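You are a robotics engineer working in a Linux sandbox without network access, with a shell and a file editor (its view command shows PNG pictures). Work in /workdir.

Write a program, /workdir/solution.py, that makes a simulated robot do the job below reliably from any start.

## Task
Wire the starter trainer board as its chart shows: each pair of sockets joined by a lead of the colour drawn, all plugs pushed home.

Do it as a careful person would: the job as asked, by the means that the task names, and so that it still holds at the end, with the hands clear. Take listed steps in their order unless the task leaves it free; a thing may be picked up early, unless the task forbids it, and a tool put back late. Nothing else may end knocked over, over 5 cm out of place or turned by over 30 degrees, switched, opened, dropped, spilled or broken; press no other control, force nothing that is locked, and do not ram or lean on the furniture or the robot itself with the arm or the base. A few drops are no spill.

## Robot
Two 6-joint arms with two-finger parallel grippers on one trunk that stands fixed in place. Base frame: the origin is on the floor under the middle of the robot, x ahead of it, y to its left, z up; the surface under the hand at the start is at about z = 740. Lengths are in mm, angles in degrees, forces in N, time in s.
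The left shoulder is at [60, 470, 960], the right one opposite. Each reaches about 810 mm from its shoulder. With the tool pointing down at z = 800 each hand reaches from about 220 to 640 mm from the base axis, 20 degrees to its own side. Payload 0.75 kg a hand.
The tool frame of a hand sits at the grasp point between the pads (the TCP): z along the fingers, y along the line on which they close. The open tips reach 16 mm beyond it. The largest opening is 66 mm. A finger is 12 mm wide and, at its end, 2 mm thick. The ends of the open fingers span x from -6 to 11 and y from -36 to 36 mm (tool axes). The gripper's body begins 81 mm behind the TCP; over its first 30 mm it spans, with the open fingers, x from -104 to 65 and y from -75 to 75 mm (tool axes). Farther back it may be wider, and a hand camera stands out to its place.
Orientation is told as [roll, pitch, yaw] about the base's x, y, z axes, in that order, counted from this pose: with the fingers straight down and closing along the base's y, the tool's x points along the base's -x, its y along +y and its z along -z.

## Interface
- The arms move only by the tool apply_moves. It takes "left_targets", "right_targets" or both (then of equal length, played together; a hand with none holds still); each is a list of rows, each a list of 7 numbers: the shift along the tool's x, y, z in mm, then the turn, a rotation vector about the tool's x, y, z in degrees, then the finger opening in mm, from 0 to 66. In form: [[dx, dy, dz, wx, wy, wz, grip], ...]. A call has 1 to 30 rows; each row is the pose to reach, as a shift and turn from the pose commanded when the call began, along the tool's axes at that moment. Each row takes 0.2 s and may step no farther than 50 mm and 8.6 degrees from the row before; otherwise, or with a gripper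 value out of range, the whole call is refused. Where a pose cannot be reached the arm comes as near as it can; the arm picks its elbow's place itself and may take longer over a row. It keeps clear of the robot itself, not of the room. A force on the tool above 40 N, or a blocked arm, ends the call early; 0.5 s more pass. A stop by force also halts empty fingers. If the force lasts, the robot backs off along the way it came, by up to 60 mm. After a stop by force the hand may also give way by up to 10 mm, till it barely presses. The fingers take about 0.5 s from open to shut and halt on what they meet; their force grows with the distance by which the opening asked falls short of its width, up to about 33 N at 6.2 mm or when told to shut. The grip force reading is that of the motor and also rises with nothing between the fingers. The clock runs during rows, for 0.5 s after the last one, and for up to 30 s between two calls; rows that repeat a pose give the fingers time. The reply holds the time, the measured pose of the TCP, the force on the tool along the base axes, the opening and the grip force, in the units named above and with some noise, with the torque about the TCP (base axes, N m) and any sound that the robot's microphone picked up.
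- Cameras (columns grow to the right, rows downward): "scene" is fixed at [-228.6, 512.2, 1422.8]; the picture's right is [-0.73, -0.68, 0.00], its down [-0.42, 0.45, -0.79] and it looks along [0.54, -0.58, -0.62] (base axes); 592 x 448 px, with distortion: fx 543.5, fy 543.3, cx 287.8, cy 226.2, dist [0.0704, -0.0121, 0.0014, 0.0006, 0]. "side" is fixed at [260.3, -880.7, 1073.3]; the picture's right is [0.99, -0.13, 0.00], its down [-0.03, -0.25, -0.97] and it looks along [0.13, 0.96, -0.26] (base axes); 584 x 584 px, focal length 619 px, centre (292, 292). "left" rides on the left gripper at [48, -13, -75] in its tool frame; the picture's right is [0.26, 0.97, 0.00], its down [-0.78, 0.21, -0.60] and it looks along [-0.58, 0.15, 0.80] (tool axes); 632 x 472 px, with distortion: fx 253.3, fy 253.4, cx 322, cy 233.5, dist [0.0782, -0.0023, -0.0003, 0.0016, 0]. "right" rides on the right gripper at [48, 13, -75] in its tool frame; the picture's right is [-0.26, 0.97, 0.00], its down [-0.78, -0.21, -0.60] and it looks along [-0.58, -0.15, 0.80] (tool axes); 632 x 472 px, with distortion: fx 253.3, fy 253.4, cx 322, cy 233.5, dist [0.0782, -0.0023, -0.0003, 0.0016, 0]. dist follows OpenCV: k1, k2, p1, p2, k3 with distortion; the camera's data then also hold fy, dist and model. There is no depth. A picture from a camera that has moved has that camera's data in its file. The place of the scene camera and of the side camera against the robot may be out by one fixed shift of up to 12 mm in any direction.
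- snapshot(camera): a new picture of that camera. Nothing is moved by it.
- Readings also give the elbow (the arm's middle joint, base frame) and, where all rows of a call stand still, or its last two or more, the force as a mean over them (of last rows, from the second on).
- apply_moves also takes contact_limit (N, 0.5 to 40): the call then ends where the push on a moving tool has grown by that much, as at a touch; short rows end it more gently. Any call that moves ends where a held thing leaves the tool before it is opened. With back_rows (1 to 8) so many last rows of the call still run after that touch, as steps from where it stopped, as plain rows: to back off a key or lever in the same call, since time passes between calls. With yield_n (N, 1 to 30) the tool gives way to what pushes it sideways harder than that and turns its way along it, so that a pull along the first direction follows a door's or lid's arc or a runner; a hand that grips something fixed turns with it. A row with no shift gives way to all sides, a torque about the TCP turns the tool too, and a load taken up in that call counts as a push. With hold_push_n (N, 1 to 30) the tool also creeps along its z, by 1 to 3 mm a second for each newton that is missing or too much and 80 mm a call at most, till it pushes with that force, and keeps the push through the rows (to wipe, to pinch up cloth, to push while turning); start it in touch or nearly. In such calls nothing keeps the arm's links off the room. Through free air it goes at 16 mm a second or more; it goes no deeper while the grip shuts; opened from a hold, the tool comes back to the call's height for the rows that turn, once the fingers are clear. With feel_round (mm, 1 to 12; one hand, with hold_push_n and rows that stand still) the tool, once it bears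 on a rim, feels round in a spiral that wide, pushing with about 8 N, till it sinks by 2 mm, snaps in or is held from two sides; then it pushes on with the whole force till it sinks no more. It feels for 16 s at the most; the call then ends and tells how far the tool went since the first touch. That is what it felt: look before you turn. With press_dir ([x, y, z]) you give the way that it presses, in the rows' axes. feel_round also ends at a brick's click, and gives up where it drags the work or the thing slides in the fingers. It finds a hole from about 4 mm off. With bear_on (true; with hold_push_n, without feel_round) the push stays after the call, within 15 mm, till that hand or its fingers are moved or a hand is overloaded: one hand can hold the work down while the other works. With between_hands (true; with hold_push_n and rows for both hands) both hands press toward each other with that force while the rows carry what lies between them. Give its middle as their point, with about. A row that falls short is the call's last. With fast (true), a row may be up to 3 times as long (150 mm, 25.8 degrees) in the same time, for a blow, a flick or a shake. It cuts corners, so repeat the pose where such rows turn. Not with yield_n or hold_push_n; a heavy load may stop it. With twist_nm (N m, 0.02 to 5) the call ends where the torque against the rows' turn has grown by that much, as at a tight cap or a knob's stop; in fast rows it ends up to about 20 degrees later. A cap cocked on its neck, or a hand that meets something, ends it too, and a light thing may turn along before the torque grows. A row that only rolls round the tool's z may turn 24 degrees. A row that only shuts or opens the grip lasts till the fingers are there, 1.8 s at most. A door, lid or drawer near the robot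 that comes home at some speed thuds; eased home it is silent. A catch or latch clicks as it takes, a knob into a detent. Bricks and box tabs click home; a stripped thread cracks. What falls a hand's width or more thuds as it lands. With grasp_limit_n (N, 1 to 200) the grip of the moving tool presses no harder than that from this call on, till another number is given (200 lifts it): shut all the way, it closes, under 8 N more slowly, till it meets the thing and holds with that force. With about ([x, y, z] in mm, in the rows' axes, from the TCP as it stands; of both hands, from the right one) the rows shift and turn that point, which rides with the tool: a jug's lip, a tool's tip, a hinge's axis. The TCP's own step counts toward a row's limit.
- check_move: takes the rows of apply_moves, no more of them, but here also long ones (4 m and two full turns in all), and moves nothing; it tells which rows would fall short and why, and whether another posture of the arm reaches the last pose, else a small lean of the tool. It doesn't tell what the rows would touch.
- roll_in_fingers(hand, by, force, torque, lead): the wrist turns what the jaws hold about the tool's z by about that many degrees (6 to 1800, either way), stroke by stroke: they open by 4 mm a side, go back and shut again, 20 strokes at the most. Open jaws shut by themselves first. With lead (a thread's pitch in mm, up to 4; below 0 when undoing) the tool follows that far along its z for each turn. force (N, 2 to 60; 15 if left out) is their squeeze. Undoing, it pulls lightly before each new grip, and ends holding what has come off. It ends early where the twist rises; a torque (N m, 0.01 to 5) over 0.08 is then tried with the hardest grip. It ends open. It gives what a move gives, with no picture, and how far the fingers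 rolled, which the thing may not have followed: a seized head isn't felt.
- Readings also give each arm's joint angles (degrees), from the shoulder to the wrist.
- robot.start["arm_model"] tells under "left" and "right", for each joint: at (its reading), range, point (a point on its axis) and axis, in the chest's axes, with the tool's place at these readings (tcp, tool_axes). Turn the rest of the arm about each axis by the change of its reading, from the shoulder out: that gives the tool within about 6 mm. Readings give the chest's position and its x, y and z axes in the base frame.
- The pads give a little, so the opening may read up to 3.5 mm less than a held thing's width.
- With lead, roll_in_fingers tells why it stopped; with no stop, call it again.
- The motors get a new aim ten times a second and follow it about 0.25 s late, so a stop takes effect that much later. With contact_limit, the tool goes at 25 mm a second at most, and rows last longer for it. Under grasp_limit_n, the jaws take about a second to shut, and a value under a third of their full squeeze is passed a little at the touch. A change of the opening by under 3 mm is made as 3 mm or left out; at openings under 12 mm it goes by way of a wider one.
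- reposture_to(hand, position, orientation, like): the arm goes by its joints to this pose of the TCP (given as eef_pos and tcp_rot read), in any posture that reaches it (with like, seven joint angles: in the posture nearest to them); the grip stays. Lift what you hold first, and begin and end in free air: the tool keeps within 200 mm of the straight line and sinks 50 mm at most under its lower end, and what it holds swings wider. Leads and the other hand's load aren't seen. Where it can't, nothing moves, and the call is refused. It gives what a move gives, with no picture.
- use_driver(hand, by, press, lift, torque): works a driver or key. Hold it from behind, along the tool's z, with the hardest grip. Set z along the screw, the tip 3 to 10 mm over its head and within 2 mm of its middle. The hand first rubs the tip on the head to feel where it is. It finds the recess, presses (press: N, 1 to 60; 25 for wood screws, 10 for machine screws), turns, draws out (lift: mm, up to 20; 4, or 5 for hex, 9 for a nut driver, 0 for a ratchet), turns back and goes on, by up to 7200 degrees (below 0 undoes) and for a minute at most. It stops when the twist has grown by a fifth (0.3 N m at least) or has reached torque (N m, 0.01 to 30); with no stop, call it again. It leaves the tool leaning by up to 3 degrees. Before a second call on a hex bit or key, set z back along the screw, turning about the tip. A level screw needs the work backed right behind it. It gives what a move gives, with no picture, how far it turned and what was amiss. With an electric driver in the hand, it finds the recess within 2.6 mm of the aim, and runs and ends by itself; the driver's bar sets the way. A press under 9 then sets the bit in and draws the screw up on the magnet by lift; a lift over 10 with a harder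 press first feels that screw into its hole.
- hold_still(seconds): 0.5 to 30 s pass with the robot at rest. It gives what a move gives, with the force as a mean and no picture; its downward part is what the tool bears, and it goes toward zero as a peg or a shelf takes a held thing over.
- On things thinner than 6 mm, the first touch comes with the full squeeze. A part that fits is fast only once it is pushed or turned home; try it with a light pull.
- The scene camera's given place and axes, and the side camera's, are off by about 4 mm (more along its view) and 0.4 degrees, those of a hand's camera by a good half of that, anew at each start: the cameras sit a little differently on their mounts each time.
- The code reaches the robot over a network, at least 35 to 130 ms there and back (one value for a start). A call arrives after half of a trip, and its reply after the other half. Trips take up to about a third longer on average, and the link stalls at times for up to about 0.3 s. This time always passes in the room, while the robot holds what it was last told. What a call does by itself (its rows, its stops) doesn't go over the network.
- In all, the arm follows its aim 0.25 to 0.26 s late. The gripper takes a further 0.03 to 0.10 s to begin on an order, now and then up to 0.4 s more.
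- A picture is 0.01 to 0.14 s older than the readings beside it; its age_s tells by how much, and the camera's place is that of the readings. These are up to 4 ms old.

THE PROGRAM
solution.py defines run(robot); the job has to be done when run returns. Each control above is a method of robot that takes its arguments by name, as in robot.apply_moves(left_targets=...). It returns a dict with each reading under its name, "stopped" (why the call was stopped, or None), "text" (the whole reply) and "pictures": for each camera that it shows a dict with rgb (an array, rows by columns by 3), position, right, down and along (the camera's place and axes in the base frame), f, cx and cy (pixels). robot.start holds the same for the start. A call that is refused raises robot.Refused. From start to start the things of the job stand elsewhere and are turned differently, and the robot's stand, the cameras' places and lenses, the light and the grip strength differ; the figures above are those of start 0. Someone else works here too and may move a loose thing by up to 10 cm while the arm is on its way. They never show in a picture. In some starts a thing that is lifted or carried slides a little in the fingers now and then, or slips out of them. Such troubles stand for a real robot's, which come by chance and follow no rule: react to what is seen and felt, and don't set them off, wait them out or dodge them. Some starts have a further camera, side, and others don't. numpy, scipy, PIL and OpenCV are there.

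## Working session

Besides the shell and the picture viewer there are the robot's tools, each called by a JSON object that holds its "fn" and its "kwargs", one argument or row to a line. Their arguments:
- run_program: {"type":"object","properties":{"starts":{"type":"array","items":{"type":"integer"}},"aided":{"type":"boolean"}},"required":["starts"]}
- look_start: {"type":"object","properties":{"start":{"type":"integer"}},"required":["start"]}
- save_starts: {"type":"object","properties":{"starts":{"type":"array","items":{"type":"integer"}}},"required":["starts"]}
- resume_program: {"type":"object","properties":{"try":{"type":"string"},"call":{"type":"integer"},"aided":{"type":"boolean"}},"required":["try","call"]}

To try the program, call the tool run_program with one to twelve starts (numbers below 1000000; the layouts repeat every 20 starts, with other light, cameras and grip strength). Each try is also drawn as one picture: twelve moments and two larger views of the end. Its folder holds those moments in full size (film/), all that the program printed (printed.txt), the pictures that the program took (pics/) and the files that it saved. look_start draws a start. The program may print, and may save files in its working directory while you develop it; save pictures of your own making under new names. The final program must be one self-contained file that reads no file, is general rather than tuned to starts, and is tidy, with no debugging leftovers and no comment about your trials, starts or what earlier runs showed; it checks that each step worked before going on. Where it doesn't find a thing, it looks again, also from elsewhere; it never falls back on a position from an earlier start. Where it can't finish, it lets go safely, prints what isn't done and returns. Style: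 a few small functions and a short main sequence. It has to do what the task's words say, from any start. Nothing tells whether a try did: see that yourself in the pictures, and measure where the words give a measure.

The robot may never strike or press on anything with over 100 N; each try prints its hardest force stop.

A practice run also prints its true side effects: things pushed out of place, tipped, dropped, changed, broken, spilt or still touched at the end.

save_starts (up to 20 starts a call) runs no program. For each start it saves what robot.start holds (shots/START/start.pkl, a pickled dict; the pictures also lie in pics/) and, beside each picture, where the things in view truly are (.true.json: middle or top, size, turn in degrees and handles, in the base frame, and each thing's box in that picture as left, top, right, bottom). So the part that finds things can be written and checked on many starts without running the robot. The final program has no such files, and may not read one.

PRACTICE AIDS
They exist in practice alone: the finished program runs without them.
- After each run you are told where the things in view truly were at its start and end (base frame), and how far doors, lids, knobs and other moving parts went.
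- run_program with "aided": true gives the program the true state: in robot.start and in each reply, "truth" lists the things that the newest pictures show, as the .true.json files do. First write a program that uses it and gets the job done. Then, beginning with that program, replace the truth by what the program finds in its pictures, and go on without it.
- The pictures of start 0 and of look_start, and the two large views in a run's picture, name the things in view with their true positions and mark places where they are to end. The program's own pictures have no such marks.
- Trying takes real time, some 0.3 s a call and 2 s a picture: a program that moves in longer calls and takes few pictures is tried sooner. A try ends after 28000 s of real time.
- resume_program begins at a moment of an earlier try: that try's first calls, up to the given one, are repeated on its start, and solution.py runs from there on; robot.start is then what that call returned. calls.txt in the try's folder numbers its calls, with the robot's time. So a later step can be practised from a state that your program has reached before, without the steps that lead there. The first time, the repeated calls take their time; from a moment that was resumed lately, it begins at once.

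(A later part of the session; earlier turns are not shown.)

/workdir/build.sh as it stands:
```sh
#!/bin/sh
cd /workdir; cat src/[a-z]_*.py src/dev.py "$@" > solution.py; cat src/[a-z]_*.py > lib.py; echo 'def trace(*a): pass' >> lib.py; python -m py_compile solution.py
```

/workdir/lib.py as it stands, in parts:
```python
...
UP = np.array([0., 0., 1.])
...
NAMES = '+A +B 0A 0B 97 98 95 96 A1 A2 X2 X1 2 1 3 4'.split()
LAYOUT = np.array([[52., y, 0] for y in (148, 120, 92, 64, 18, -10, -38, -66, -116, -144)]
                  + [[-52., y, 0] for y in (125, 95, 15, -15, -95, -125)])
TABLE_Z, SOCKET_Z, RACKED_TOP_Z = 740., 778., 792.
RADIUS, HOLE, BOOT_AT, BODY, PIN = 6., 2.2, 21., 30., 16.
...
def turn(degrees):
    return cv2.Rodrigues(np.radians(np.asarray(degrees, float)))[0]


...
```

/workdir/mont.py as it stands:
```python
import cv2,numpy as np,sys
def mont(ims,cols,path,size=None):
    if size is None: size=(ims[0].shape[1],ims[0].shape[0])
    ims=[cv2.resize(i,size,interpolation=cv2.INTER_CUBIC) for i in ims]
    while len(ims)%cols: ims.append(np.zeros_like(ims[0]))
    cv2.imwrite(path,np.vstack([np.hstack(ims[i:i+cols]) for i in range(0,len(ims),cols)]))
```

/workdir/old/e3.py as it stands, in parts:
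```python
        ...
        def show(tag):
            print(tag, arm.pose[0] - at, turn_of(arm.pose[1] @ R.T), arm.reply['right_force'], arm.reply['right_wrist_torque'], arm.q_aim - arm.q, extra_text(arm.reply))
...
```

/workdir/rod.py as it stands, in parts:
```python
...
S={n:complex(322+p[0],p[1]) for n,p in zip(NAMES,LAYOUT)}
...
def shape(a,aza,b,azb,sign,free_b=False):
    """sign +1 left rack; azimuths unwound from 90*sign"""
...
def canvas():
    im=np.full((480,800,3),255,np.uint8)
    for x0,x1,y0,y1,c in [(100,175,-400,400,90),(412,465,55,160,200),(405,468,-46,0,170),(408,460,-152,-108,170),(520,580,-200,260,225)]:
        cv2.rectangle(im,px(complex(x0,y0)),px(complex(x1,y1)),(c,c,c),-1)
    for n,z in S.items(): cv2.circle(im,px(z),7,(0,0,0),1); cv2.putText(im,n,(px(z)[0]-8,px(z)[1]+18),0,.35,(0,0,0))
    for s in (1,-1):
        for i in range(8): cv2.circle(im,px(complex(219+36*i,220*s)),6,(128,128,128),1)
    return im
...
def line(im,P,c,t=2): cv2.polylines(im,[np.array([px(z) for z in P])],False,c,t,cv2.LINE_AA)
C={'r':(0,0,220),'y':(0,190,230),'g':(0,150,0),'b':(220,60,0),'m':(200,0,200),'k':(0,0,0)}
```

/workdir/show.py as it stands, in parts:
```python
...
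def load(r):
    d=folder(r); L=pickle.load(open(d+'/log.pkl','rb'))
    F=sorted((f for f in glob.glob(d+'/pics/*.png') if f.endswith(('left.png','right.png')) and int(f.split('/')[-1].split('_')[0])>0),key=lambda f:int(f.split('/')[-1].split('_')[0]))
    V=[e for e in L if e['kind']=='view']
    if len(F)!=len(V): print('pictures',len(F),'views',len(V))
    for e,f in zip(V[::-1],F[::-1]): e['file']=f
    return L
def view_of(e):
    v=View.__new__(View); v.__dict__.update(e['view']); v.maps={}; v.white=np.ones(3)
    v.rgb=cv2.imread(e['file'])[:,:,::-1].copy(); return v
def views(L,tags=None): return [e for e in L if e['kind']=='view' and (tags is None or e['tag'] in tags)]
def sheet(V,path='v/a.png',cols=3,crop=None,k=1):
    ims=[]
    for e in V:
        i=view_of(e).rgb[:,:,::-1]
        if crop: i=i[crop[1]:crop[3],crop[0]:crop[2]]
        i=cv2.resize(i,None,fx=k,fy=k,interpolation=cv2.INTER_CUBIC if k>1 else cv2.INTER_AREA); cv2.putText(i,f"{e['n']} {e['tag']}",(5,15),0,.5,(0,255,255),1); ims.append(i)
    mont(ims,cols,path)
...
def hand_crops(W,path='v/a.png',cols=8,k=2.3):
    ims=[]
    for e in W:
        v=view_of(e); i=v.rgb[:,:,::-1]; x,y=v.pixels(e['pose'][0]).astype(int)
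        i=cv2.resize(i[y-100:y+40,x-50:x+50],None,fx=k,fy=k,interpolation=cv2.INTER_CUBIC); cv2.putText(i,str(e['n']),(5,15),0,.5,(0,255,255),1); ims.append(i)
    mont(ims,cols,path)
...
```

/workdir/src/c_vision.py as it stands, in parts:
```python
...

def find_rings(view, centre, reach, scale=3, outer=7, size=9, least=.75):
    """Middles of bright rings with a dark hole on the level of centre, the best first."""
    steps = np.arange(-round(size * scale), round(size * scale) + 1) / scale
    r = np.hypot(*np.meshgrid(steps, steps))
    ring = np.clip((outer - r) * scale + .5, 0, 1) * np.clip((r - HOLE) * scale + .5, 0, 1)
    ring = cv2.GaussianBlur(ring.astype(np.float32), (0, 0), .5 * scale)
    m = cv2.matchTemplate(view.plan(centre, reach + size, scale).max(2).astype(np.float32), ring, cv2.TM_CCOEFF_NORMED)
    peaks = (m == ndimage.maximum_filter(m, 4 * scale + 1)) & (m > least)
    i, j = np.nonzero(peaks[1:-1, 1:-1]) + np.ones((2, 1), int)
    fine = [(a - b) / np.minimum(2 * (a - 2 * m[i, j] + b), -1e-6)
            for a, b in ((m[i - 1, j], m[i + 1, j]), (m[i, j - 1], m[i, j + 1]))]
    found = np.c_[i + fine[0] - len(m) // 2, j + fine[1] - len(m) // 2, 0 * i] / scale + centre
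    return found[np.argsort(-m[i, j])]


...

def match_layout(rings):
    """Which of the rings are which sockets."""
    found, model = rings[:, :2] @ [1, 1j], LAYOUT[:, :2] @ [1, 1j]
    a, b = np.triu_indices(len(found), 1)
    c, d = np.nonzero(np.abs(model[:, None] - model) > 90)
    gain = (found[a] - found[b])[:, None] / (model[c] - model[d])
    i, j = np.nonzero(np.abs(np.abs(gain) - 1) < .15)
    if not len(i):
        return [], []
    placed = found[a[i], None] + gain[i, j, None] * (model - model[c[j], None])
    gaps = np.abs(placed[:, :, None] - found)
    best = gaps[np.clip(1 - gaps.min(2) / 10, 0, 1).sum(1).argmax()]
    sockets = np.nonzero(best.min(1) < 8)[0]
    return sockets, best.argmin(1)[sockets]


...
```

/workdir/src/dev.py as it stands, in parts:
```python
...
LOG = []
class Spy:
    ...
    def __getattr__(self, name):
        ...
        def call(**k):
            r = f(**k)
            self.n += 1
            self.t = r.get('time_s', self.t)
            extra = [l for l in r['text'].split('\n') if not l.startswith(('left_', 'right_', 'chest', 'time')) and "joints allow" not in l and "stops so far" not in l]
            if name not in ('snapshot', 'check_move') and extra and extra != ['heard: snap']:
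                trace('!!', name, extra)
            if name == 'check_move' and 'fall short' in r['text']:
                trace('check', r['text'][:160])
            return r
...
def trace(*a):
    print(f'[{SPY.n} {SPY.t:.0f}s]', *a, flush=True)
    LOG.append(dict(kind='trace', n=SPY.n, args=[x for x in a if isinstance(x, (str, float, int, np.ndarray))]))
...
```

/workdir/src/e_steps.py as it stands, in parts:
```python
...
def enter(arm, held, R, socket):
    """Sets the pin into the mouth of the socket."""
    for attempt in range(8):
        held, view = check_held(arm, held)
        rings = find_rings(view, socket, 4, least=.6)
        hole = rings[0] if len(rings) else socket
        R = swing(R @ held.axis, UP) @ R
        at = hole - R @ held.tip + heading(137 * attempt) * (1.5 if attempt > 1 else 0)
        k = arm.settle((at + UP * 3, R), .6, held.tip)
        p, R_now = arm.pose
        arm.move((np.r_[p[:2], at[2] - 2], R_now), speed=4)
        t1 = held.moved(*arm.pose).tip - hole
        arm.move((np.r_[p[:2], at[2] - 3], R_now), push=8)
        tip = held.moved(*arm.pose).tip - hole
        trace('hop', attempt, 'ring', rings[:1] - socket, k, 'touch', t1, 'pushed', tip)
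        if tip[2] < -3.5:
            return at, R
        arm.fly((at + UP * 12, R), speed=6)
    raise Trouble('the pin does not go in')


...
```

```bash
cd /workdir; grep -v "\] \(cal\|sight\|push\|match\)" runs/012_start3/printed.txt | cut -c1-175 | sed 's/array//g; s/  */ /g' | head -230
```

```text
[18 28s] racked [('yellow', ([ 215.38, -217.52, 792. ])), ('yellow', ([ 251.57, -217.39, 792. ])), ('yellow', ([ 287.61, -217.21, 792. ])), ('yellow', arr
[36 64s] racked [('red', ([213.57, 220.87, 792. ])), ('red', ([249.56, 220.9 , 792. ])), ('red', ([285.81, 221.61, 792. ])), ('red', ([321.79, 221.08, 7
[38 70s] ==== 1 right yellow
[40 72s] locate [ 214.73 -219.55 791.99] [-0.05 -0.07 1. ] foot [0.91 0.01 0.1 ] boot -93 score 0.60 seen 0.58
[41 72s] check right hand would fall short: row 8 (row 8: the arm would meet the robot's body; short by 22.0 mm and 1.0 degrees; another posture of the arm reaches the last po
[44 76s] locate [ 216.21 -219.4 791.93] [0.01 0. 1. ] foot [ 0.66 -1.92 -0.07] boot -90 score 0.52 seen 0.55
[47 80s] settled -45 (2, ([0.15, 0. , 0.79]))
[48 82s] closed 10.4 [ 0.46 -0.26 0.89]
[51 88s] held 10.4 [ 0.76 -0.66 1.53] tip [13.29 -0.39 45.79] [ 1.62 -0.39 0.37] score 0.45
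[58 96s] SNAP
[62 99s] locate [266.08 -15.32 808. ] [-0.01 -0.02 1. ] foot [ 0.47 -0.88 0.01] boot -120 score 0.64 seen 0.64
[64 101s] ==== 96 right yellow
[66 104s] locate [ 254.39 -215.56 791.86] [0.08 0.08 0.99] foot [ 0.48 -0.57 0.04] boot -141 score 0.60 seen 0.57
[69 106s] locate [ 255.1 -216.16 791.72] [0.09 0.09 0.99] foot [ 0.85 -1.43 -0.05] boot -141 score 0.53 seen 0.55
[74 112s] settled -45 (4, ([-0.57, -0.68, -0.38]))
[75 113s] closed 10.5 [-0.37 -0.87 -0.37]
[78 119s] held 10.4 [-0.54 -0.66 -0.04] tip [12.15 -1.14 44.17] [ 1.25 -1.14 -0.03] score 0.50
[91 133s] SNAP
[95 137s] locate [370.15 -65.06 808.05] [-0. -0.01 1. ] foot [ 0.33 -0.26 0.05] boot -135 score 0.62 seen 0.62
[99 142s] ==== 4 right yellow
[101 146s] locate [ 287.18 -218.98 792.05] [-0.02 0.02 1. ] foot [ 0.11 -2.22 0.06] boot -93 score 0.62 seen 0.58
[104 149s] locate [ 287.19 -219.92 791.91] [-0.01 -0.01 1. ] foot [-0.1 -2.41 -0.08] boot -90 score 0.52 seen 0.57
[107 153s] settled 45 (2, ([-0. , -0.33, 0.68]))
[108 154s] closed 10.5 [ 0.11 -0.55 0.57]
[111 159s] held 10.4 [ 0.6 -0.78 0.97] tip [10.16 -0.62 45.96] [-1.51 -0.62 0.87] score 0.38
[117 166s] SNAP
[121 170s] locate [ 264.76 -124.99 807.96] [-0.03 -0.02 1. ] foot [-0.38 -0.68 -0.03] boot -102 score 0.62 seen 0.63
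[123 171s] ==== A1 right yellow
[125 174s] locate [ 323.73 -218.54 792.05] [-0.01 -0.01 1. ] foot [ 0.15 -0.85 0.05] boot -129 score 0.63 seen 0.60
[128 176s] locate [ 324.49 -218.37 791.96] [0. 0. 1.] foot [ 0.62 -1.08 -0.04] boot -129 score 0.53 seen 0.57
[131 180s] settled -45 (2, ([ 0.68, 0.46, -0.4 ]))
[132 182s] closed 10.5 [ 0.18 0.62 -0.81]
[135 187s] held 10.4 [ 0.69 -0.81 -0.84] tip [13.05 -0.54 43.46] [ 0.76 -0.54 -0.03] score 0.48
[144 197s] SNAP
[148 200s] locate [ 369.85 -115.52 808.1 ] [-0.01 -0.02 1. ] foot [ 0.08 -0.3 0.1 ] boot -159 score 0.61 seen 0.62
[152 205s] ==== 0B right blue
[154 209s] locate [ 466.82 -218.63 792.11] [-0.03 -0.05 1. ] foot [-0.72 -0.4 0.16] boot -93 score 0.86 seen 0.59
[157 212s] locate [ 468.52 -218.62 791.78] [-0.04 -0.02 1. ] foot [ 1.21 -1.36 -0.19] boot -90 score 0.69 seen 0.65
[159 215s] settled 60 (1, ([ 0.37, -0.05, -0.66]))
[160 216s] closed 10.6 [ 0.66 -0.15 -0.66]
[163 223s] held 10.5 [ 0.19 -1.38 -1.07] tip [12.97 -0.46 43.11] [ 1.06 -0.46 -0.63] score 0.56
[174 234s] NO SNAP
[178 238s] locate [371.85 67.61 807.61] [0.11 0.14 0.98] foot [-1.25 -1.91 0.09] boot -18 score 0.56 seen 0.63
[180 240s] ==== A2 right blue
[182 243s] locate [ 434.15 -221.6 791.97] [ 0.03 -0.08 1. ] foot [ 1.06 -2.08 0.09] boot -21 score 0.80 seen 0.55
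[185 246s] locate [ 435.34 -220.93 791.41] [ 0.07 -0.12 0.99] foot [ 1.15 -0.22 -0.28] boot -21 score 0.63 seen 0.63
[187 249s] settled 90 (1, ([0.32, 0.28, 0.77]))
[188 250s] closed 10.5 [-0.18 0.58 0.78]
[191 255s] held 10.5 [ 0.28 -1.13 0.09] tip [13.58 0.22 44.11] [ 0.89 0.22 -0.83] score 0.59
[200 265s] NO SNAP
[204 269s] locate [ 371.64 -140.6 808.37] [0.02 0.01 1. ] foot [0.98 1.78 0.38] boot -18 score 0.63 seen 0.67
[208 274s] ==== 2 right yellow
[210 277s] locate [ 394.78 -218.6 791.92] [-0.08 -0.07 0.99] foot [1.25 0.21 0.09] boot -96 score 0.61 seen 0.57
[213 280s] locate [ 396.04 -219.01 791.97] [-0. -0.01 1. ] foot [ 0.14 -1.95 -0.03] boot -90 score 0.53 seen 0.57
[216 284s] settled 45 (2, ([-0.17, 0.11, 1.1 ]))
[217 285s] closed 10.4 [-0.06 0.08 1.1 ]
[220 292s] held 10.5 [ 0.3 -0.8 0.96] tip [12.7 -0.54 45.26] [ 0.64 -0.54 -0.27] score 0.54
[232 304s] held 10.5 [ 0.27 -0.65 0.96] tip [12.53 -0.36 45.3 ] [-0.17 0.17 0.04] score 0.53
[240 312s] held 10.5 [ 0.26 -0.69 0.97] tip [12.72 -0.58 45.25] [ 0.2 -0.22 -0.05] score 0.54
[247 318s] held 10.5 [ 0.26 -0.7 0.98] tip [12.62 -0.28 45.28] [-0.11 0.3 0.03] score 0.52
[263 335s] NO SNAP
[267 339s] locate [265.6 16.17 808.09] [-0.01 -0.03 1. ] foot [0.03 0.7 0.1 ] boot -57 score 0.64 seen 0.56
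[269 340s] ==== 3 right yellow
[271 343s] locate [ 355.66 -222.37 791.82] [-0.08 -0.09 0.99] foot [-1.75 -2.82 0.04] boot 27 score 0.60 seen 0.56
[274 347s] locate [ 356.61 -220.62 791.78] [-0.08 -0.07 0.99] foot [-0.84 -1.68 -0.06] boot 27 score 0.56 seen 0.58
[278 352s] settled 90 (3, ([0.06, 0.03, 1.29]))
[279 353s] closed 10.5 [-0.04 0.14 1.41]
[282 360s] held 10.5 [ 0.71 -0.93 1.27] tip [13.55 -0.34 45.44] [ 0.9 -0.34 -0.24] score 0.51
[299 377s] NO SNAP
[303 381s] locate [265.2 -94.52 807.93] [-0.02 -0.01 1. ] foot [-0.04 -0.37 -0.06] boot -57 score 0.64 seen 0.60
[309 390s] ==== 97 left red
[311 392s] locate [214.25 221.17 791.98] [-0.03 0.07 1. ] foot [ 1.67 -1.69 0.07] boot 93 score 0.67 seen 0.61
[314 397s] locate [214.52 221.36 791.97] [ 0. -0.01 1. ] foot [ 0.92 0.89 -0.03] boot 90 score 0.57 seen 0.62
[317 400s] settled -45 (2, ([-0.17, -0.2 , 1.13]))
[318 402s] closed 10.4 [ 0.09 -0. 1.44]
[321 409s] held 10.4 [0.65 0.33 1.59] tip [13.2 0.2 45.85] [0.93 0.2 0.02] score 0.45
[326 414s] SNAP
[330 418s] locate [369.6 19.79 808.07] [-0. 0. 1.] foot [-0.12 0.29 0.07] boot -177 score 0.58 seen 0.66
[332 420s] ==== +A left red
[334 423s] locate [248.11 217.91 791.98] [-0.09 -0.03 1. ] foot [ 1.11 -2.14 0.1 ] boot -114 score 0.63 seen 0.61
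[337 426s] locate [248.53 218.47 791.76] [-0.06 -0.11 0.99] foot [0.75 0.97 0. ] boot -108 score 0.55 seen 0.62
[340 430s] settled -90 (2, ([0.3 , 0.06, 1.64]))
[341 432s] closed 10.6 [ 0.32 -0.26 1.66]
[344 440s] held 10.4 [0.78 0.19 1.46] tip [12.22 0.33 46.02] [-0.21 0.33 0.01] score 0.48
[357 452s] held 10.4 [0.65 0.22 1.4 ] tip [12.16 0.17 45.93] [-0.06 -0.15 -0.09] score 0.49
[363 459s] SNAP
[367 463s] locate [367.99 148.85 808.02] [-0.09 -0.05 1. ] foot [1.09 0.84 0.17] boot 144 score 0.64 seen 0.64
[371 470s] ==== 95 left red
[373 474s] locate [286.27 221.29 792.06] [-0.01 -0.02 1. ] foot [0.76 0.33 0.07] boot 93 score 0.63 seen 0.61
[376 478s] locate [286.5 221.51 791.97] [ 0.01 -0.02 1. ] foot [ 0.3 0.53 -0.02] boot 90 score 0.56 seen 0.63
[378 480s] settled -45 (1, ([ 0.03, -0.09, 1.61]))
[379 482s] closed 10.5 [-0.25 -0.14 2.12]
[382 490s] held 10.5 [0.34 0.21 1.66] tip [13.03 0.56 45.88] [ 0.06 0.56 -0.46] score 0.46
[391 499s] SNAP
[395 503s] locate [369.1 -35.88 808.04] [-0.01 0. 1. ] foot [-0.45 0.54 0.04] boot -144 score 0.58 seen 0.64
[397 505s] ==== +B left red
[399 508s] locate [323.47 223.86 791.95] [0.06 0.07 1. ] foot [-0.08 0.73 0.07] boot -138 score 0.66 seen 0.63
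[402 511s] locate [323.63 224.1 791.92] [0.04 0.06 1. ] foot [ 0.65 1.21 -0. ] boot -138 score 0.61 seen 0.67
[404 514s] settled -90 (1, ([-0.27, -0.02, 0.69]))
[405 515s] closed 10.5 [-0.26 0.39 0.6 ]
[408 521s] held 10.5 [0.03 0.42 0.88] tip [11.14 0.32 45.52] [-0.58 0.32 0.4 ] score 0.53
[416 529s] SNAP
[420 533s] locate [369.25 122.06 807.87] [-0. -0.04 1. ] foot [-0.18 1.86 -0.11] boot -159 score 0.65 seen 0.63
[424 538s] ==== X2 left blue
[426 542s] locate [358. 221.39 792.08] [-0.03 -0.02 1. ] foot [1.03 0.67 0.1 ] boot 93 score 0.82 seen 0.56
[429 545s] locate [358.16 221.89 791.66] [-0.04 -0.01 1. ] foot [ 1.55 0.92 -0.31] boot 93 score 0.72 seen 0.63
[432 549s] settled 45 (2, ([-0.65, 0.57, 0.61]))
[433 550s] closed 10.5 [-0.52 0.04 0.44]
[436 555s] held 10.4 [-0.85 0.44 0.15] tip [11.59 0.04 44.43] [-0.3 0.04 -0.49] score 0.47
[448 568s] NO SNAP
[452 572s] locate [266.17 126.4 808.06] [-0. 0.01 1. ] foot [ 0.68 -0.18 0.07] boot 72 score 0.64 seen 0.62
[454 573s] ==== 0A left blue
[456 576s] locate [394.3 221.33 792.07] [-0.02 -0.01 1. ] foot [0.67 0.42 0.08] boot 156 score 0.82 seen 0.58
[459 578s] locate [394.95 221.24 791.71] [0. 0.02 1. ] foot [ 0.65 -0.67 -0.28] boot 153 score 0.70 seen 0.59
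[461 581s] settled -45 (1, ([-0.19, 0.09, -0.52]))
[462 582s] closed 10.5 [ 0.1 0.23 -0.83]
[465 588s] held 10.5 [-0.56 0.59 -0.88] tip [12.52 1.06 43.22] [ 0.76 1.06 -0.4 ] score 0.45
[479 602s] SNAP
[483 606s] locate [369.71 91.75 807.88] [-0.02 -0.1 0.99] foot [0.7 1.25 0.03] boot 126 score 0.55 seen 0.51
[487 612s] ==== X1 left green
[489 616s] locate [430.16 221.51 792.06] [-0.03 -0.01 1. ] foot [-0.05 -0.1 0.07] boot 93 score 0.84 seen 0.53
[492 619s] locate [430.19 221.72 791.57] [-0.06 -0.01 1. ] foot [ 0.82 0.05 -0.37] boot 93 score 0.67 seen 0.60
[495 623s] settled 45 (2, ([-0.76, 0.34, 0.02]))
[496 624s] closed 10.5 [-0.58 -0.16 -0.03]
[499 630s] held 10.5 [-0.46 0.8 -0.11] tip [10.79 0.36 44.49] [-0.92 0.36 -0. ] score 0.41
[512 643s] held 10.4 [-0.91 0.53 -0.32] tip [11.31 0.36 44.03] [ 0.52 -0.01 -0.46] score 0.46
[523 654s] NO SNAP
[527 658s] locate [265.91 94.22 808.17] [-0.05 0.08 1. ] foot [ 1.74 -4.44 0.3 ] boot 39 score 0.58 seen 0.59
[529 660s] ==== 98 left green
[531 663s] locate [466.56 224.69 791.98] [-0.04 0.03 1. ] foot [0.83 1.38 0.02] boot 168 score 0.85 seen 0.56
[534 666s] locate [467.77 224.51 791.38] [0. 0.12 0.99] foot [ 0.71 -1.54 -0.42] boot 165 score 0.65 seen 0.58
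[536 668s] settled -45 (1, ([ 0.06, -0.45, -0.3 ]))
[537 670s] closed 10.5 [ 0.29 -0.5 -0.3 ]
[540 678s] held 10.5 [ 0.62 0.5 -0.45] tip [ 9.93 0.1 44.6 ] [-2.55 0.1 0.69] score 0.32
[547 685s] held 10.4 [-0.36 0.82 -1.09] tip [11.65 1.08 43.32] [ 1.72 0.98 -1.28] score 0.33
[554 691s] held 10.4 [-0.42 0.65 -1.09] tip [11.41 0.2 43.36] [-0.24 -0.88 0.04] score 0.35
[566 703s] held 10.4 [-0.43 0.63 -1.1 ] tip [11.34 -0.1 43.36] [-0.07 -0.3 0. ] score 0.34
[578 716s] held 10.4 [-0.41 0.86 -1.11] tip [11.62 0.42 43.29] [ 0.28 0.53 -0.07] score 0.35
[588 726s] SNAP
[592 730s] locate [368.71 -8.98 808.17] [ 0.01 -0.01 1. ] foot [-1.31 0. 0.17] boot 57 score 0.57 seen 0.62
[598 742s] real time 1104.1979615688324
```

View /workdir/runs/012_start3/film.png

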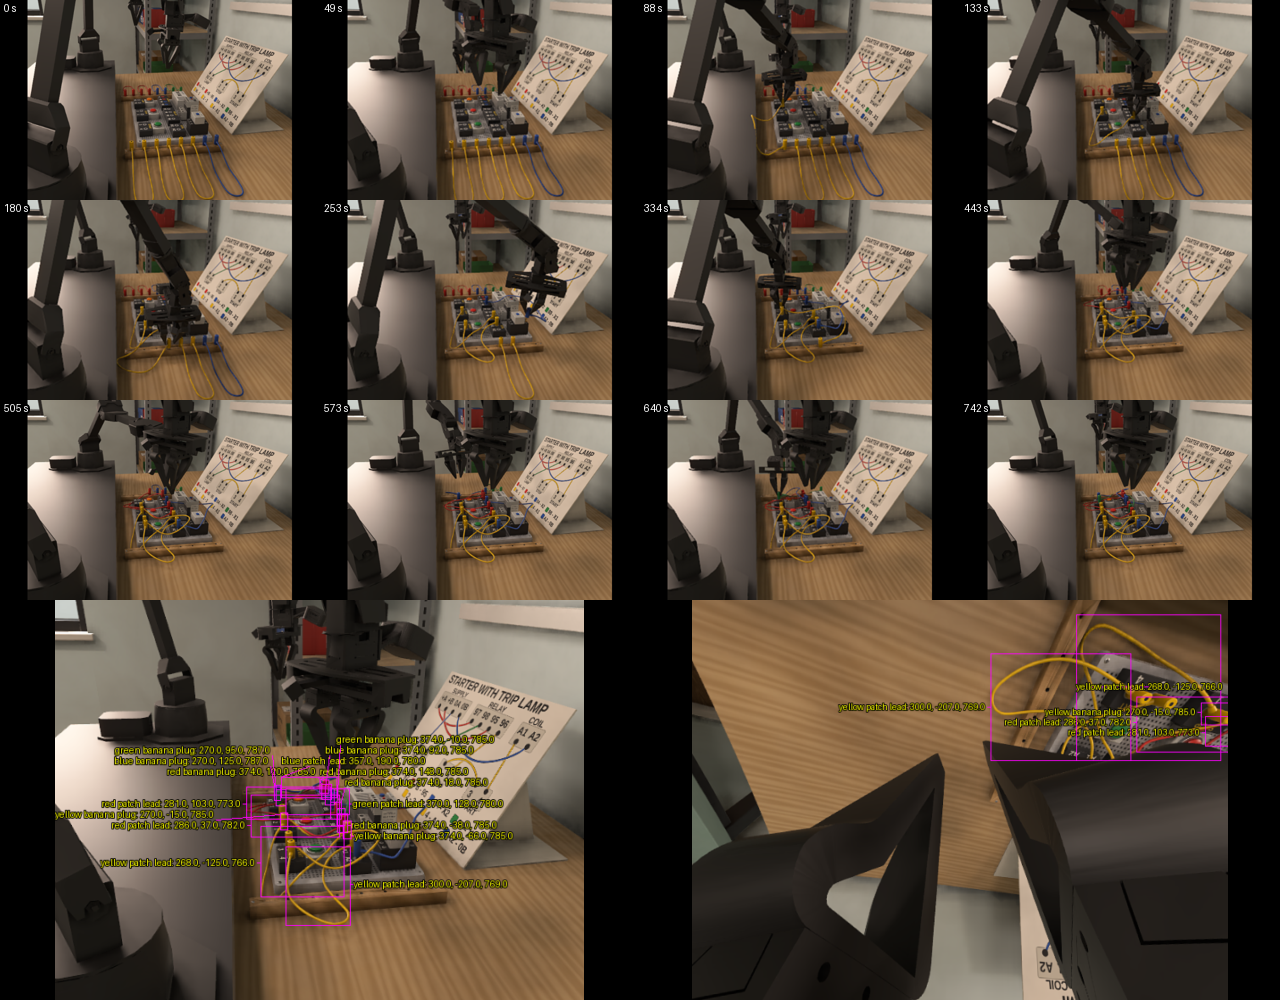

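```bash
cd /workdir; for r in 012_start3 012_start4; do grep "====\|hop\|push\|SNAP" runs/$r/printed.txt | sed 's/array//g; s/  */ /g; s/^\[[0-9]* [0-9]*s\] //' | awk '/====/{printf "\n%s %s:", $2,$3} /^hop/{printf " H%s", $2} /^push/{gsub(/[\[\],]/," "); printf " %s:%s(%s|%.0f)", $2,$5,$8,sqrt($6*$6+$7*$7)} /SNAP/{printf " %s",$0}'; echo; done
```

```text
1 right: H0 12:-11.15(18.0|9) 16:-13.77(21.8|5) 20:-18.16(18.9|5) SNAP
96 right: H0 12:-11.01(12.4|1) 16:-12.71(20.2|5) 20:-16.21(19.2|5) SNAP
4 right: H0 12:-11.42(9.6|6) 16:-12.04(20.9|2) 20:-17.36(17.0|6) SNAP
A1 right: H0 12:-10.24(11.1|4) 16:-11.74(20.7|5) 20:-12.24(24.1|4) 24:-16.36(24.5|11) SNAP
0B right: H0 12:-7.54(8.5|17) 16:-10.14(23.4|19) 20:-14.05(23.8|3) 24:-15.74(26.0|22) 28:-16.75(31.4|14) 32:-18.36(33.7|11) NO SNAP
A2 right: H0 12:-9.79(14.7|5) 16:-10.96(19.5|6) 20:-12.4(25.1|12) 24:-12.5(26.1|2) 28:-12.72(25.6|2) 32:-12.81(32.4|6) NO SNAP
2 right: H0 H1 H2 H3 12:-9.72(11.1|9) 16:-11.54(20.2|3) 20:-12.73(24.5|4) 24:-14.96(27.7|3) 28:-15.25(30.3|1) 32:-17.15(33.0|5) NO SNAP
3 right: H0 12:-12.11(10.2|5) 16:-13.13(23.5|5) 20:-13.66(27.6|6) 24:-14.75(25.3|8) 28:-15.05(31.1|3) 32:-18.47(29.0|12) NO SNAP
97 left: H0 12:-11.91(7.0|19) 16:-16.27(17.5|10) SNAP
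+A left: H0 H1 12:-10.47(9.7|11) 16:-13.99(18.1|2) 20:-16.28(21.3|5) SNAP
95 left: H0 12:-11.23(9.5|20) 16:-16.23(21.1|16) SNAP
+B left: H0 12:-10.6(13.7|12) 16:-12.4(21.1|3) 20:-15.02(21.1|1) 24:-16.91(26.7|2) SNAP
X2 left: H0 12:-8.54(8.5|4) 16:-10.02(19.5|4) 20:-11.82(23.1|2) 24:-12.92(25.3|1) 28:-13.35(30.3|3) 32:-16.21(29.2|7) NO SNAP
0A left: H0 12:-11.02(11.7|12) 16:-13.12(17.9|4) 20:-16.89(19.1|9) SNAP
X1 left: H0 H1 12:-10.27(8.3|5) 16:-13.16(17.9|3) 20:-14.76(24.0|9) 24:-14.86(24.1|4) 28:-15.26(28.2|1) 32:-15.85(29.8|6) NO SNAP
98 left: H0 H1 H2 H3 H4 12:-12.23(5.0|25) 16:-18.12(17.6|3) SNAP

1 right: H0 12:-9.2(11.4|6) 16:-10.09(21.9|9) 20:-10.29(22.8|5) 24:-14.5(22.7|3) 28:-19.8(25.3|18) SNAP
96 right: H0 12:-9.97(18.4|10) 16:-10.77(21.3|8) 20:-11.97(23.8|2) 24:-12.47(24.6|8) 28:-17.87(24.4|8) SNAP
4 right: H0 12:-10.18(9.7|1) 16:-12.38(18.6|8) 20:-15.27(16.9|3) SNAP
A1 right: H0 12:-8.29(14.6|10) 16:-11.19(19.1|4) 20:-16.3(19.3|15) SNAP
0B right: H0 H1 H2 H3 12:-11.34(14.4|15) 16:-12.24(21.4|7) 20:-14.83(23.2|7) 24:-19.66(25.1|4) SNAP
A2 right: H0 12:-7.74(17.3|3) 16:-8.64(19.8|2) 20:-9.05(25.0|3) 24:-11.14(22.5|2) 28:-11.45(28.4|7) 32:-13.25(29.4|11) NO SNAP
2 right: H0 H1 12:-7.91(14.5|11) 16:-8.11(23.1|13) 20:-8.2(25.2|12) 24:-8.6(27.0|9) 28:-11.9(28.1|2) 32:-13.7(34.0|5) NO SNAP
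3 right: H0 12:-8.63(16.2|3) 16:-11.2(19.8|6) 20:-11.9(23.7|3) 24:-14.1(22.8|3) 28:-14.6(26.5|2) 32:-22.08(23.6|12) SNAP
97 left: H0 12:-9.87(16.0|2) 16:-11.02(22.0|10) 20:-11.41(24.3|2) 24:-11.51(24.7|3) 28:-13.59(27.3|4) 32:-17.72(31.4|10) NO SNAP
+A left: H0 12:-9.41(8.2|8) 16:-12.88(15.7|6) 20:-16.46(21.1|0) SNAP
95 left: H0 12:-9.77(11.9|21) 16:-13.41(15.9|4) 20:-18.(20.1|23) SNAP
+B left: H0 12:-9.51(14.7|1) 16:-12.66(15.8|1) 20:-16.02(19.1|10) 24:-17.8(25.2|6) SNAP
X2 left: H0 12:-8.76(10.7|2) 16:-10.41(21.1|4) 20:-10.72(25.6|3) 24:-10.92(28.3|4) 28:-13.94(24.4|7) 32:-17.59(28.6|16) NO SNAP
0A left: H0 12:-11.02(12.9|14) 16:-12.03(16.8|9) 20:-13.75(24.1|4) 24:-13.84(23.8|5) 28:-15.53(25.8|3) SNAP
X1 left: H0 12:-9.06(7.3|14) 16:-9.56(18.8|6) 20:-9.72(22.7|1) 24:-9.95(24.9|9) 28:-10.15(27.7|10) 32:-11.44(28.8|12) NO SNAP
98 left: H0 H1 H2 12:-10.81(7.4|24) 16:-10.92(12.9|18) 20:-17.5(25.8|3) SNAP
```

```bash
cd /workdir; cat > /tmp/a.py <<'E'
from show import *
import show
show.folder=lambda r: glob.glob(f'/workdir/runs/{r}')[0]
L=load('012_start3')
V=views(L,['run'])
sheet([V[i] for i in (1,3,5,7)],cols=2,crop=(100,0,632,400),k=1.5)
E
sed -i "s#^def folder(r).*#def folder(r): return sorted(glob.glob(f'/workdir/runs/{r:03d}_*' if isinstance(r,int) else f'/workdir/runs/{r.split(\"_\")[0].zfill(3)}_start{r.split(\"_\")[1]}'))[0]#" show.py
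sed -i 's/^import show//; s/^show.folder.*//; s/012_start3/12_3/' /tmp/a.py; PYTHONPATH=. python /tmp/a.py
```

```text
Traceback (most recent call last):
  File "/tmp/a.py", line 1, in <module>
    from show import *
  File "/workdir/show.py", line 1, in <module>
    import pickle,sys,glob,json,numpy as np,cv2
ModuleNotFoundError: No module named 'cv2'
```

View /workdir/v/a.png

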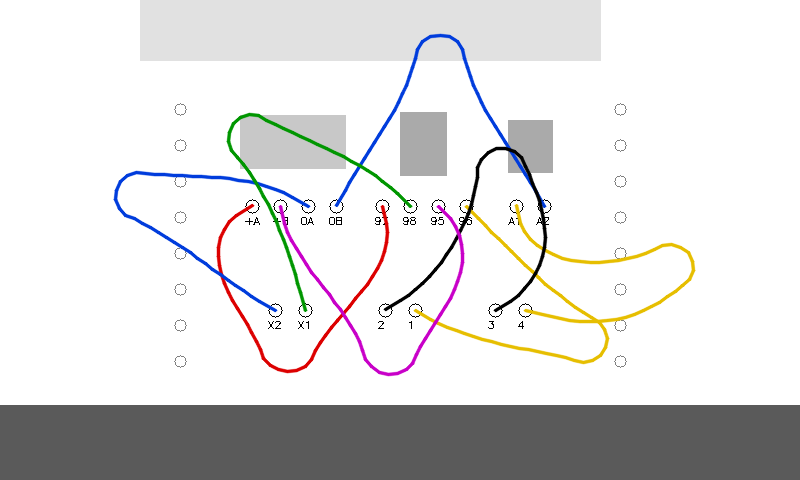

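```bash
cd /workdir; echo $PYTHONPATH; python - < /tmp/a.py
```

```text
(no output)
```

View /workdir/v/a.png

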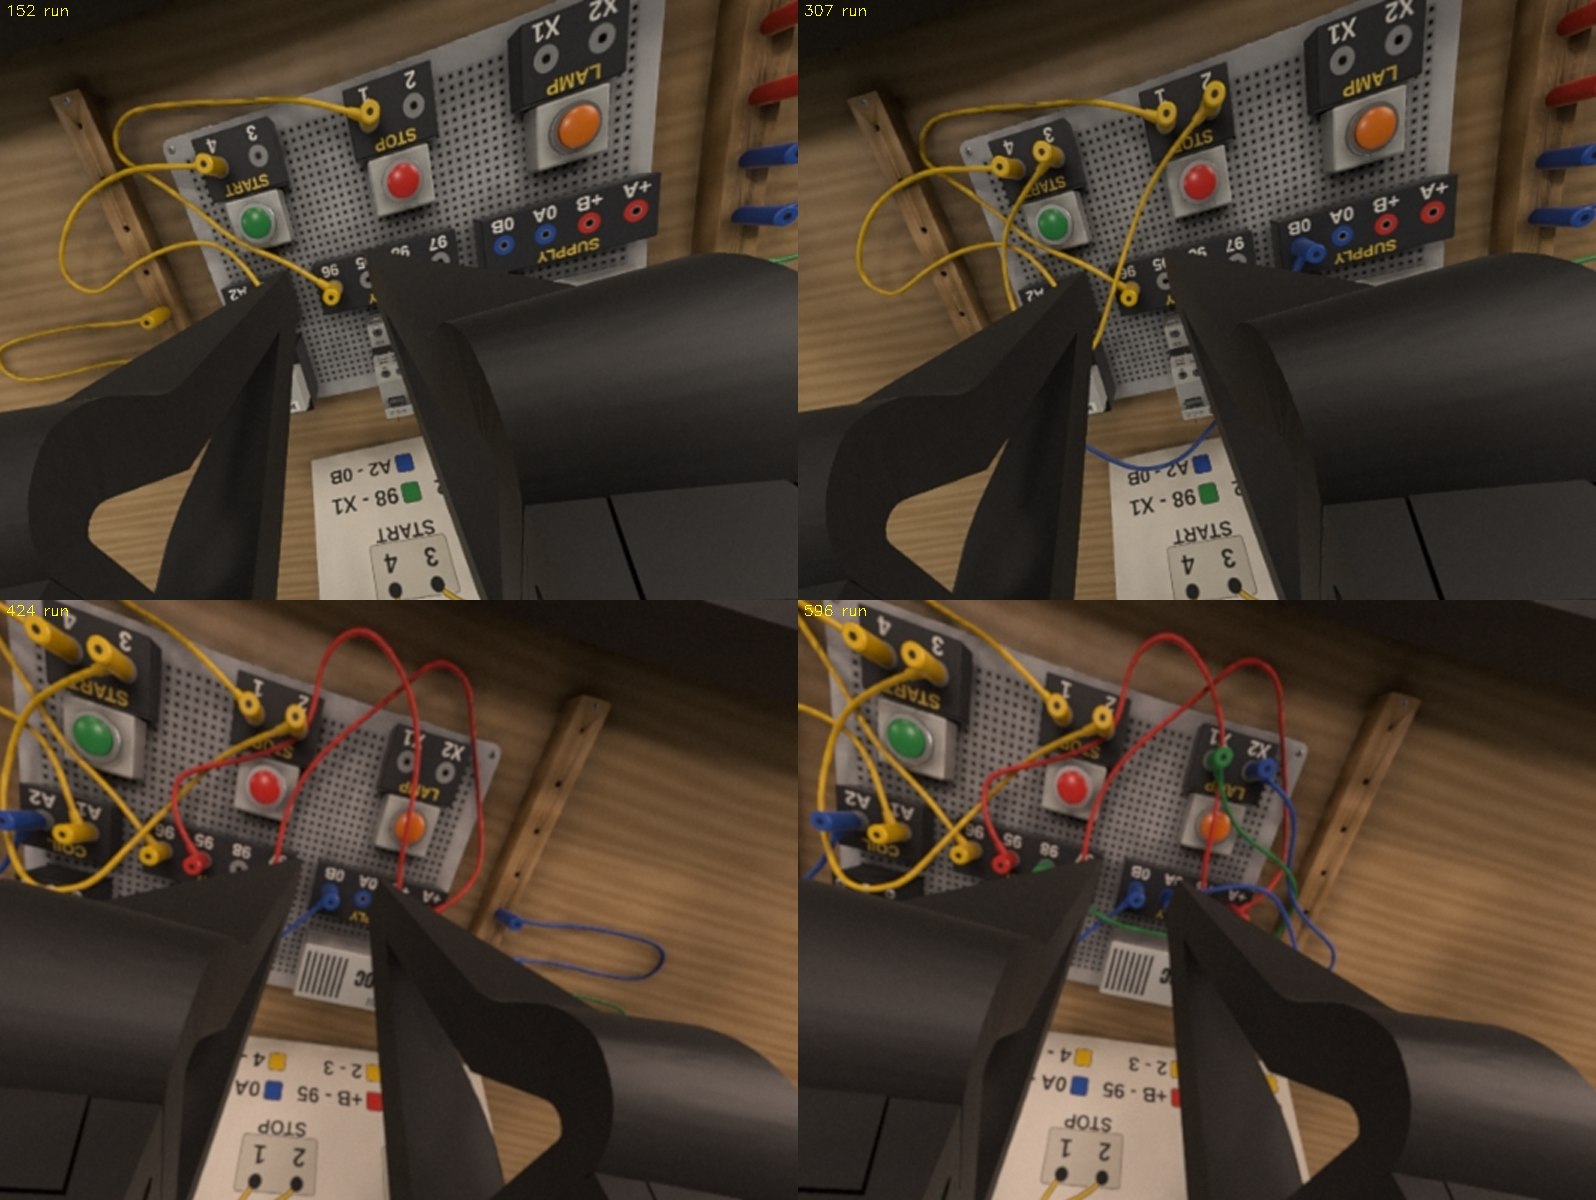

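```bash
cd /workdir; python - <<'E'
from show import *
L=load('12_4')
V=views(L,['check_held'])
hand_crops(V[:24],cols=8,k=2)
print([ (e['n'],len(e['args'][3]),e['args'][3].round(1).tolist()) for e in L if e['kind']=='trace' and e['args'][0]=='hop'])
E
```

```text
[(59, 1, [[1.0, -0.2, 0.0]]), (90, 1, [[0.4, 0.2, 0.0]]), (119, 1, [[0.4, 0.0, 0.0]]), (146, 1, [[0.5, 0.6, 0.0]]), (175, 1, [[0.9, -0.3, 0.0]]), (182, 1, [[0.6, -0.4, 0.0]]), (192, 1, [[0.6, -0.2, 0.0]]), (201, 1, [[0.8, -0.2, 0.0]]), (229, 1, [[0.2, 0.5, 0.0]]), (264, 1, [[0.9, -0.7, 0.0]]), (275, 1, [[0.7, -0.5, 0.0]]), (301, 1, [[0.3, 0.2, 0.0]]), (335, 1, [[-0.2, -0.5, 0.0]]), (360, 1, [[-0.6, -1.2, 0.0]]), (385, 1, [[0.2, -0.8, 0.0]]), (408, 1, [[0.0, -0.8, 0.0]]), (434, 1, [[0.3, -1.2, 0.0]]), (461, 1, [[0.0, -1.0, 0.0]]), (495, 0, []), (529, 0, []), (540, 0, []), (547, 0, [])]
```

View /workdir/v/a.png

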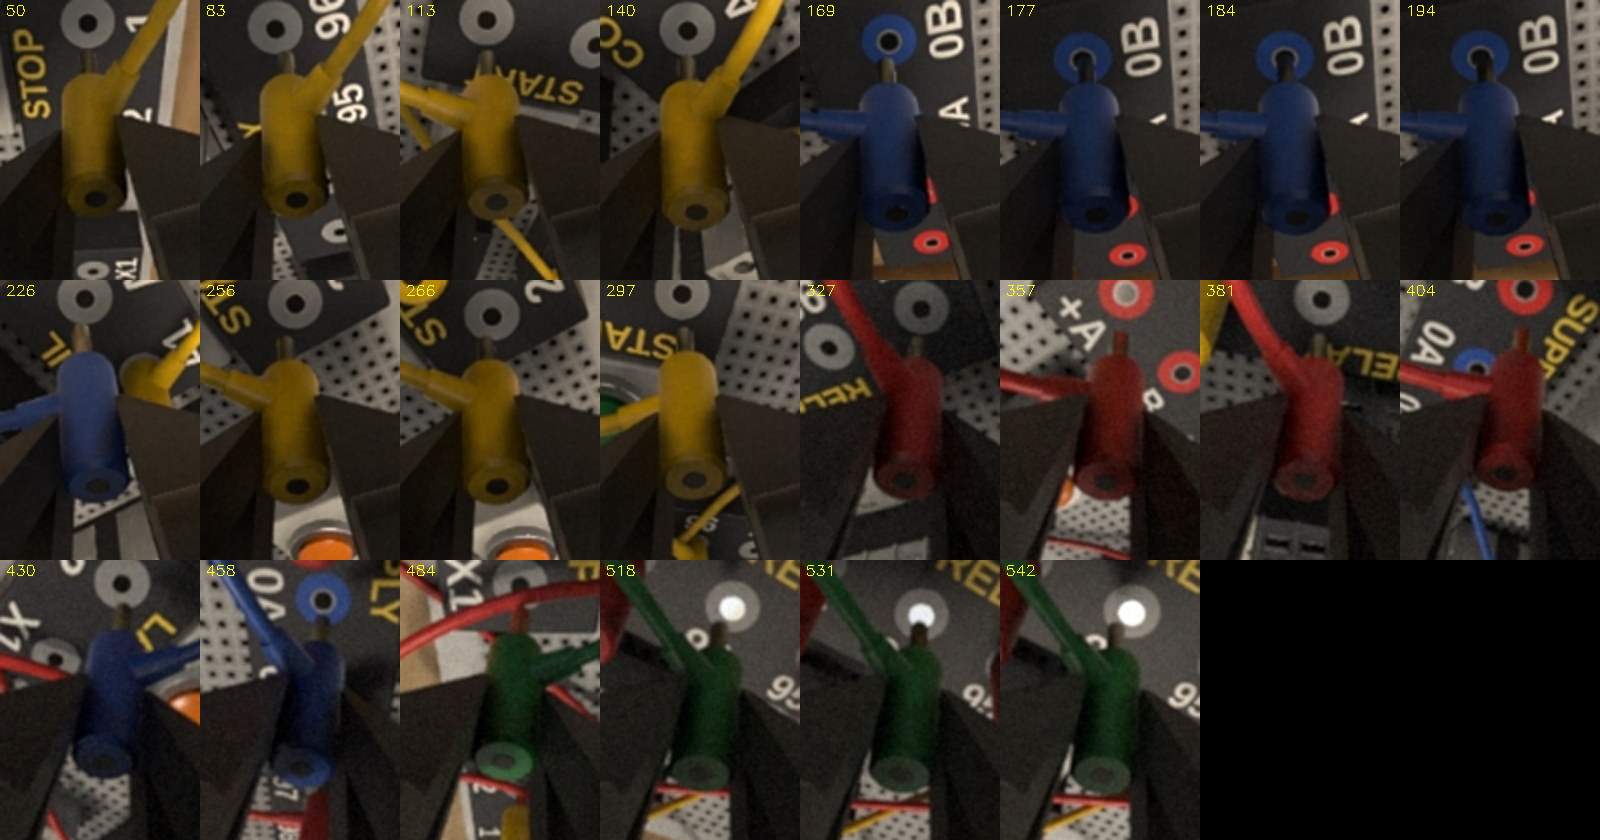

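```bash
cd /workdir; python - <<'E'
s=open('src/c_vision.py').read()
old=s[s.index("    ring = np.clip((outer - r)"):s.index("    peaks = ")]
new='''    disc, hole = (cv2.GaussianBlur(np.clip((edge - r) * scale + .5, 0, 1).astype(np.float32), (0, 0), .5 * scale) for edge in (outer, HOLE))
    plan = view.plan(centre, reach + size, scale).max(2).astype(np.float32)
    m = np.max([cv2.matchTemplate(plan, disc + shine * hole, cv2.TM_CCOEFF_NORMED) for shine in shines], 0)
'''
s=s.replace(old,new).replace("size=9, least=.75):","size=9, least=.75, shines=(-1,)):")
s=s.replace("def match_layout",'''def find_socket(view, socket):
    """Where the socket is seen, whether its hole is dark or glares."""
    return find_rings(view, socket, 4, least=.6, shines=(-1, .3, 2))[:1]


def match_layout''')
open('src/c_vision.py','w').write(s)
s=open('src/e_steps.py').read()
s=s.replace("find_rings(view, socket, 4, least=.6)","find_socket(view, socket)")
open('src/e_steps.py','w').write(s)
s=open('src/dev.py').read()
s=s.replace("            self.t = r.get","            if r.get('truth') and name == 'snapshot':\n                LOG.append(dict(kind='truth', n=self.n, things=r['truth']))\n            self.t = r.get")
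s=s.replace("and extra != ['heard: snap']","and extra != ['heard: snap'] and name != 'reposture_to'")
s=s.replace('''"stops so far" not in l]''','''"stops so far" not in l and not l.startswith('truth')]''').replace("trace('!!', name, extra)","trace('!!', name, str(extra)[:300])")
open('src/dev.py','w').write(s)
E
./build.sh; python - <<'E'
from show import *
for r in ('12_3','12_4'):
    L=load(r)
    name=None; out=[]
    for e in L:
        if e['kind']=='trace' and e['args'][0]=='cal': b=e['args'][1]
        if e['kind']=='trace' and e['args'][0]=='====': name=e['args'][1]
        if e['kind']=='view' and e['tag']=='check_held':
            s=(LAYOUT @ turn(UP * b[2]).T + [*b[:2], SOCKET_Z])[NAMES.index(name)]
            out.append((name,(find_socket(view_of(e),s)-s)[:,:2].round(1).tolist()))
    print(out)
from rod import *
im=canvas()
for az,c in ((195,'r'),(215,'m'),(235,'b')):
    for a2 in (220,):
        line(im,shape(S['95'],a2,S['+B'],az,1)[0],C[c])
for a1,az,c in ((185,130,'g'),(185,110,'y'),(200,150,'k')): line(im,shape(S['97'],a1,S['+A'],az,1)[0],C[c])
cv2.imwrite('v/a.png',im)
E
```

```text
[('1', [[0.9, -1.1]]), ('96', [[0.5, 0.1]]), ('4', [[-0.3, -0.9]]), ('A1', [[0.5, -0.0]]), ('0B', [[0.4, -0.3]]), ('A2', [[0.5, -0.1]]), ('2', [[0.2, -1.3]]), ('2', [[-0.0, -1.3]]), ('2', [[0.0, -1.3]]), ('2', [[-0.1, -1.5]]), ('3', [[-0.2, -0.8]]), ('97', [[0.0, 0.2]]), ('+A', [[-0.3, -0.4]]), ('+A', [[-0.4, -0.4]]), ('95', [[-0.1, -0.0]]), ('+B', [[0.3, -0.4]]), ('X2', [[0.1, 0.7]]), ('0A', [[-0.1, -0.4]]), ('X1', [[0.4, -0.1]]), ('X1', [[0.1, -0.3]]), ('98', [[-0.2, -0.4]]), ('98', [[0.4, 0.5]]), ('98', [[-0.6, -0.6]]), ('98', [[-0.5, -0.1]]), ('98', [[-0.5, -0.5]])]
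[('1', [[1.0, -0.2]]), ('96', [[0.4, 0.2]]), ('4', [[0.4, 0.0]]), ('A1', [[0.5, 0.6]]), ('0B', [[0.9, -0.3]]), ('0B', [[0.6, -0.4]]), ('0B', [[0.6, -0.2]]), ('0B', [[0.8, -0.2]]), ('A2', [[0.2, 0.5]]), ('2', [[0.9, -0.7]]), ('2', [[0.7, -0.5]]), ('3', [[0.3, 0.2]]), ('97', [[-0.2, -0.5]]), ('+A', [[-0.6, -1.2]]), ('95', [[0.2, -0.8]]), ('+B', [[0.0, -0.8]]), ('X2', [[0.3, -1.2]]), ('0A', [[0.0, -1.0]]), ('X1', []), ('98', [[0.8, -1.2]]), ('98', [[1.0, -1.2]]), ('98', [[0.8, -1.5]])]
```

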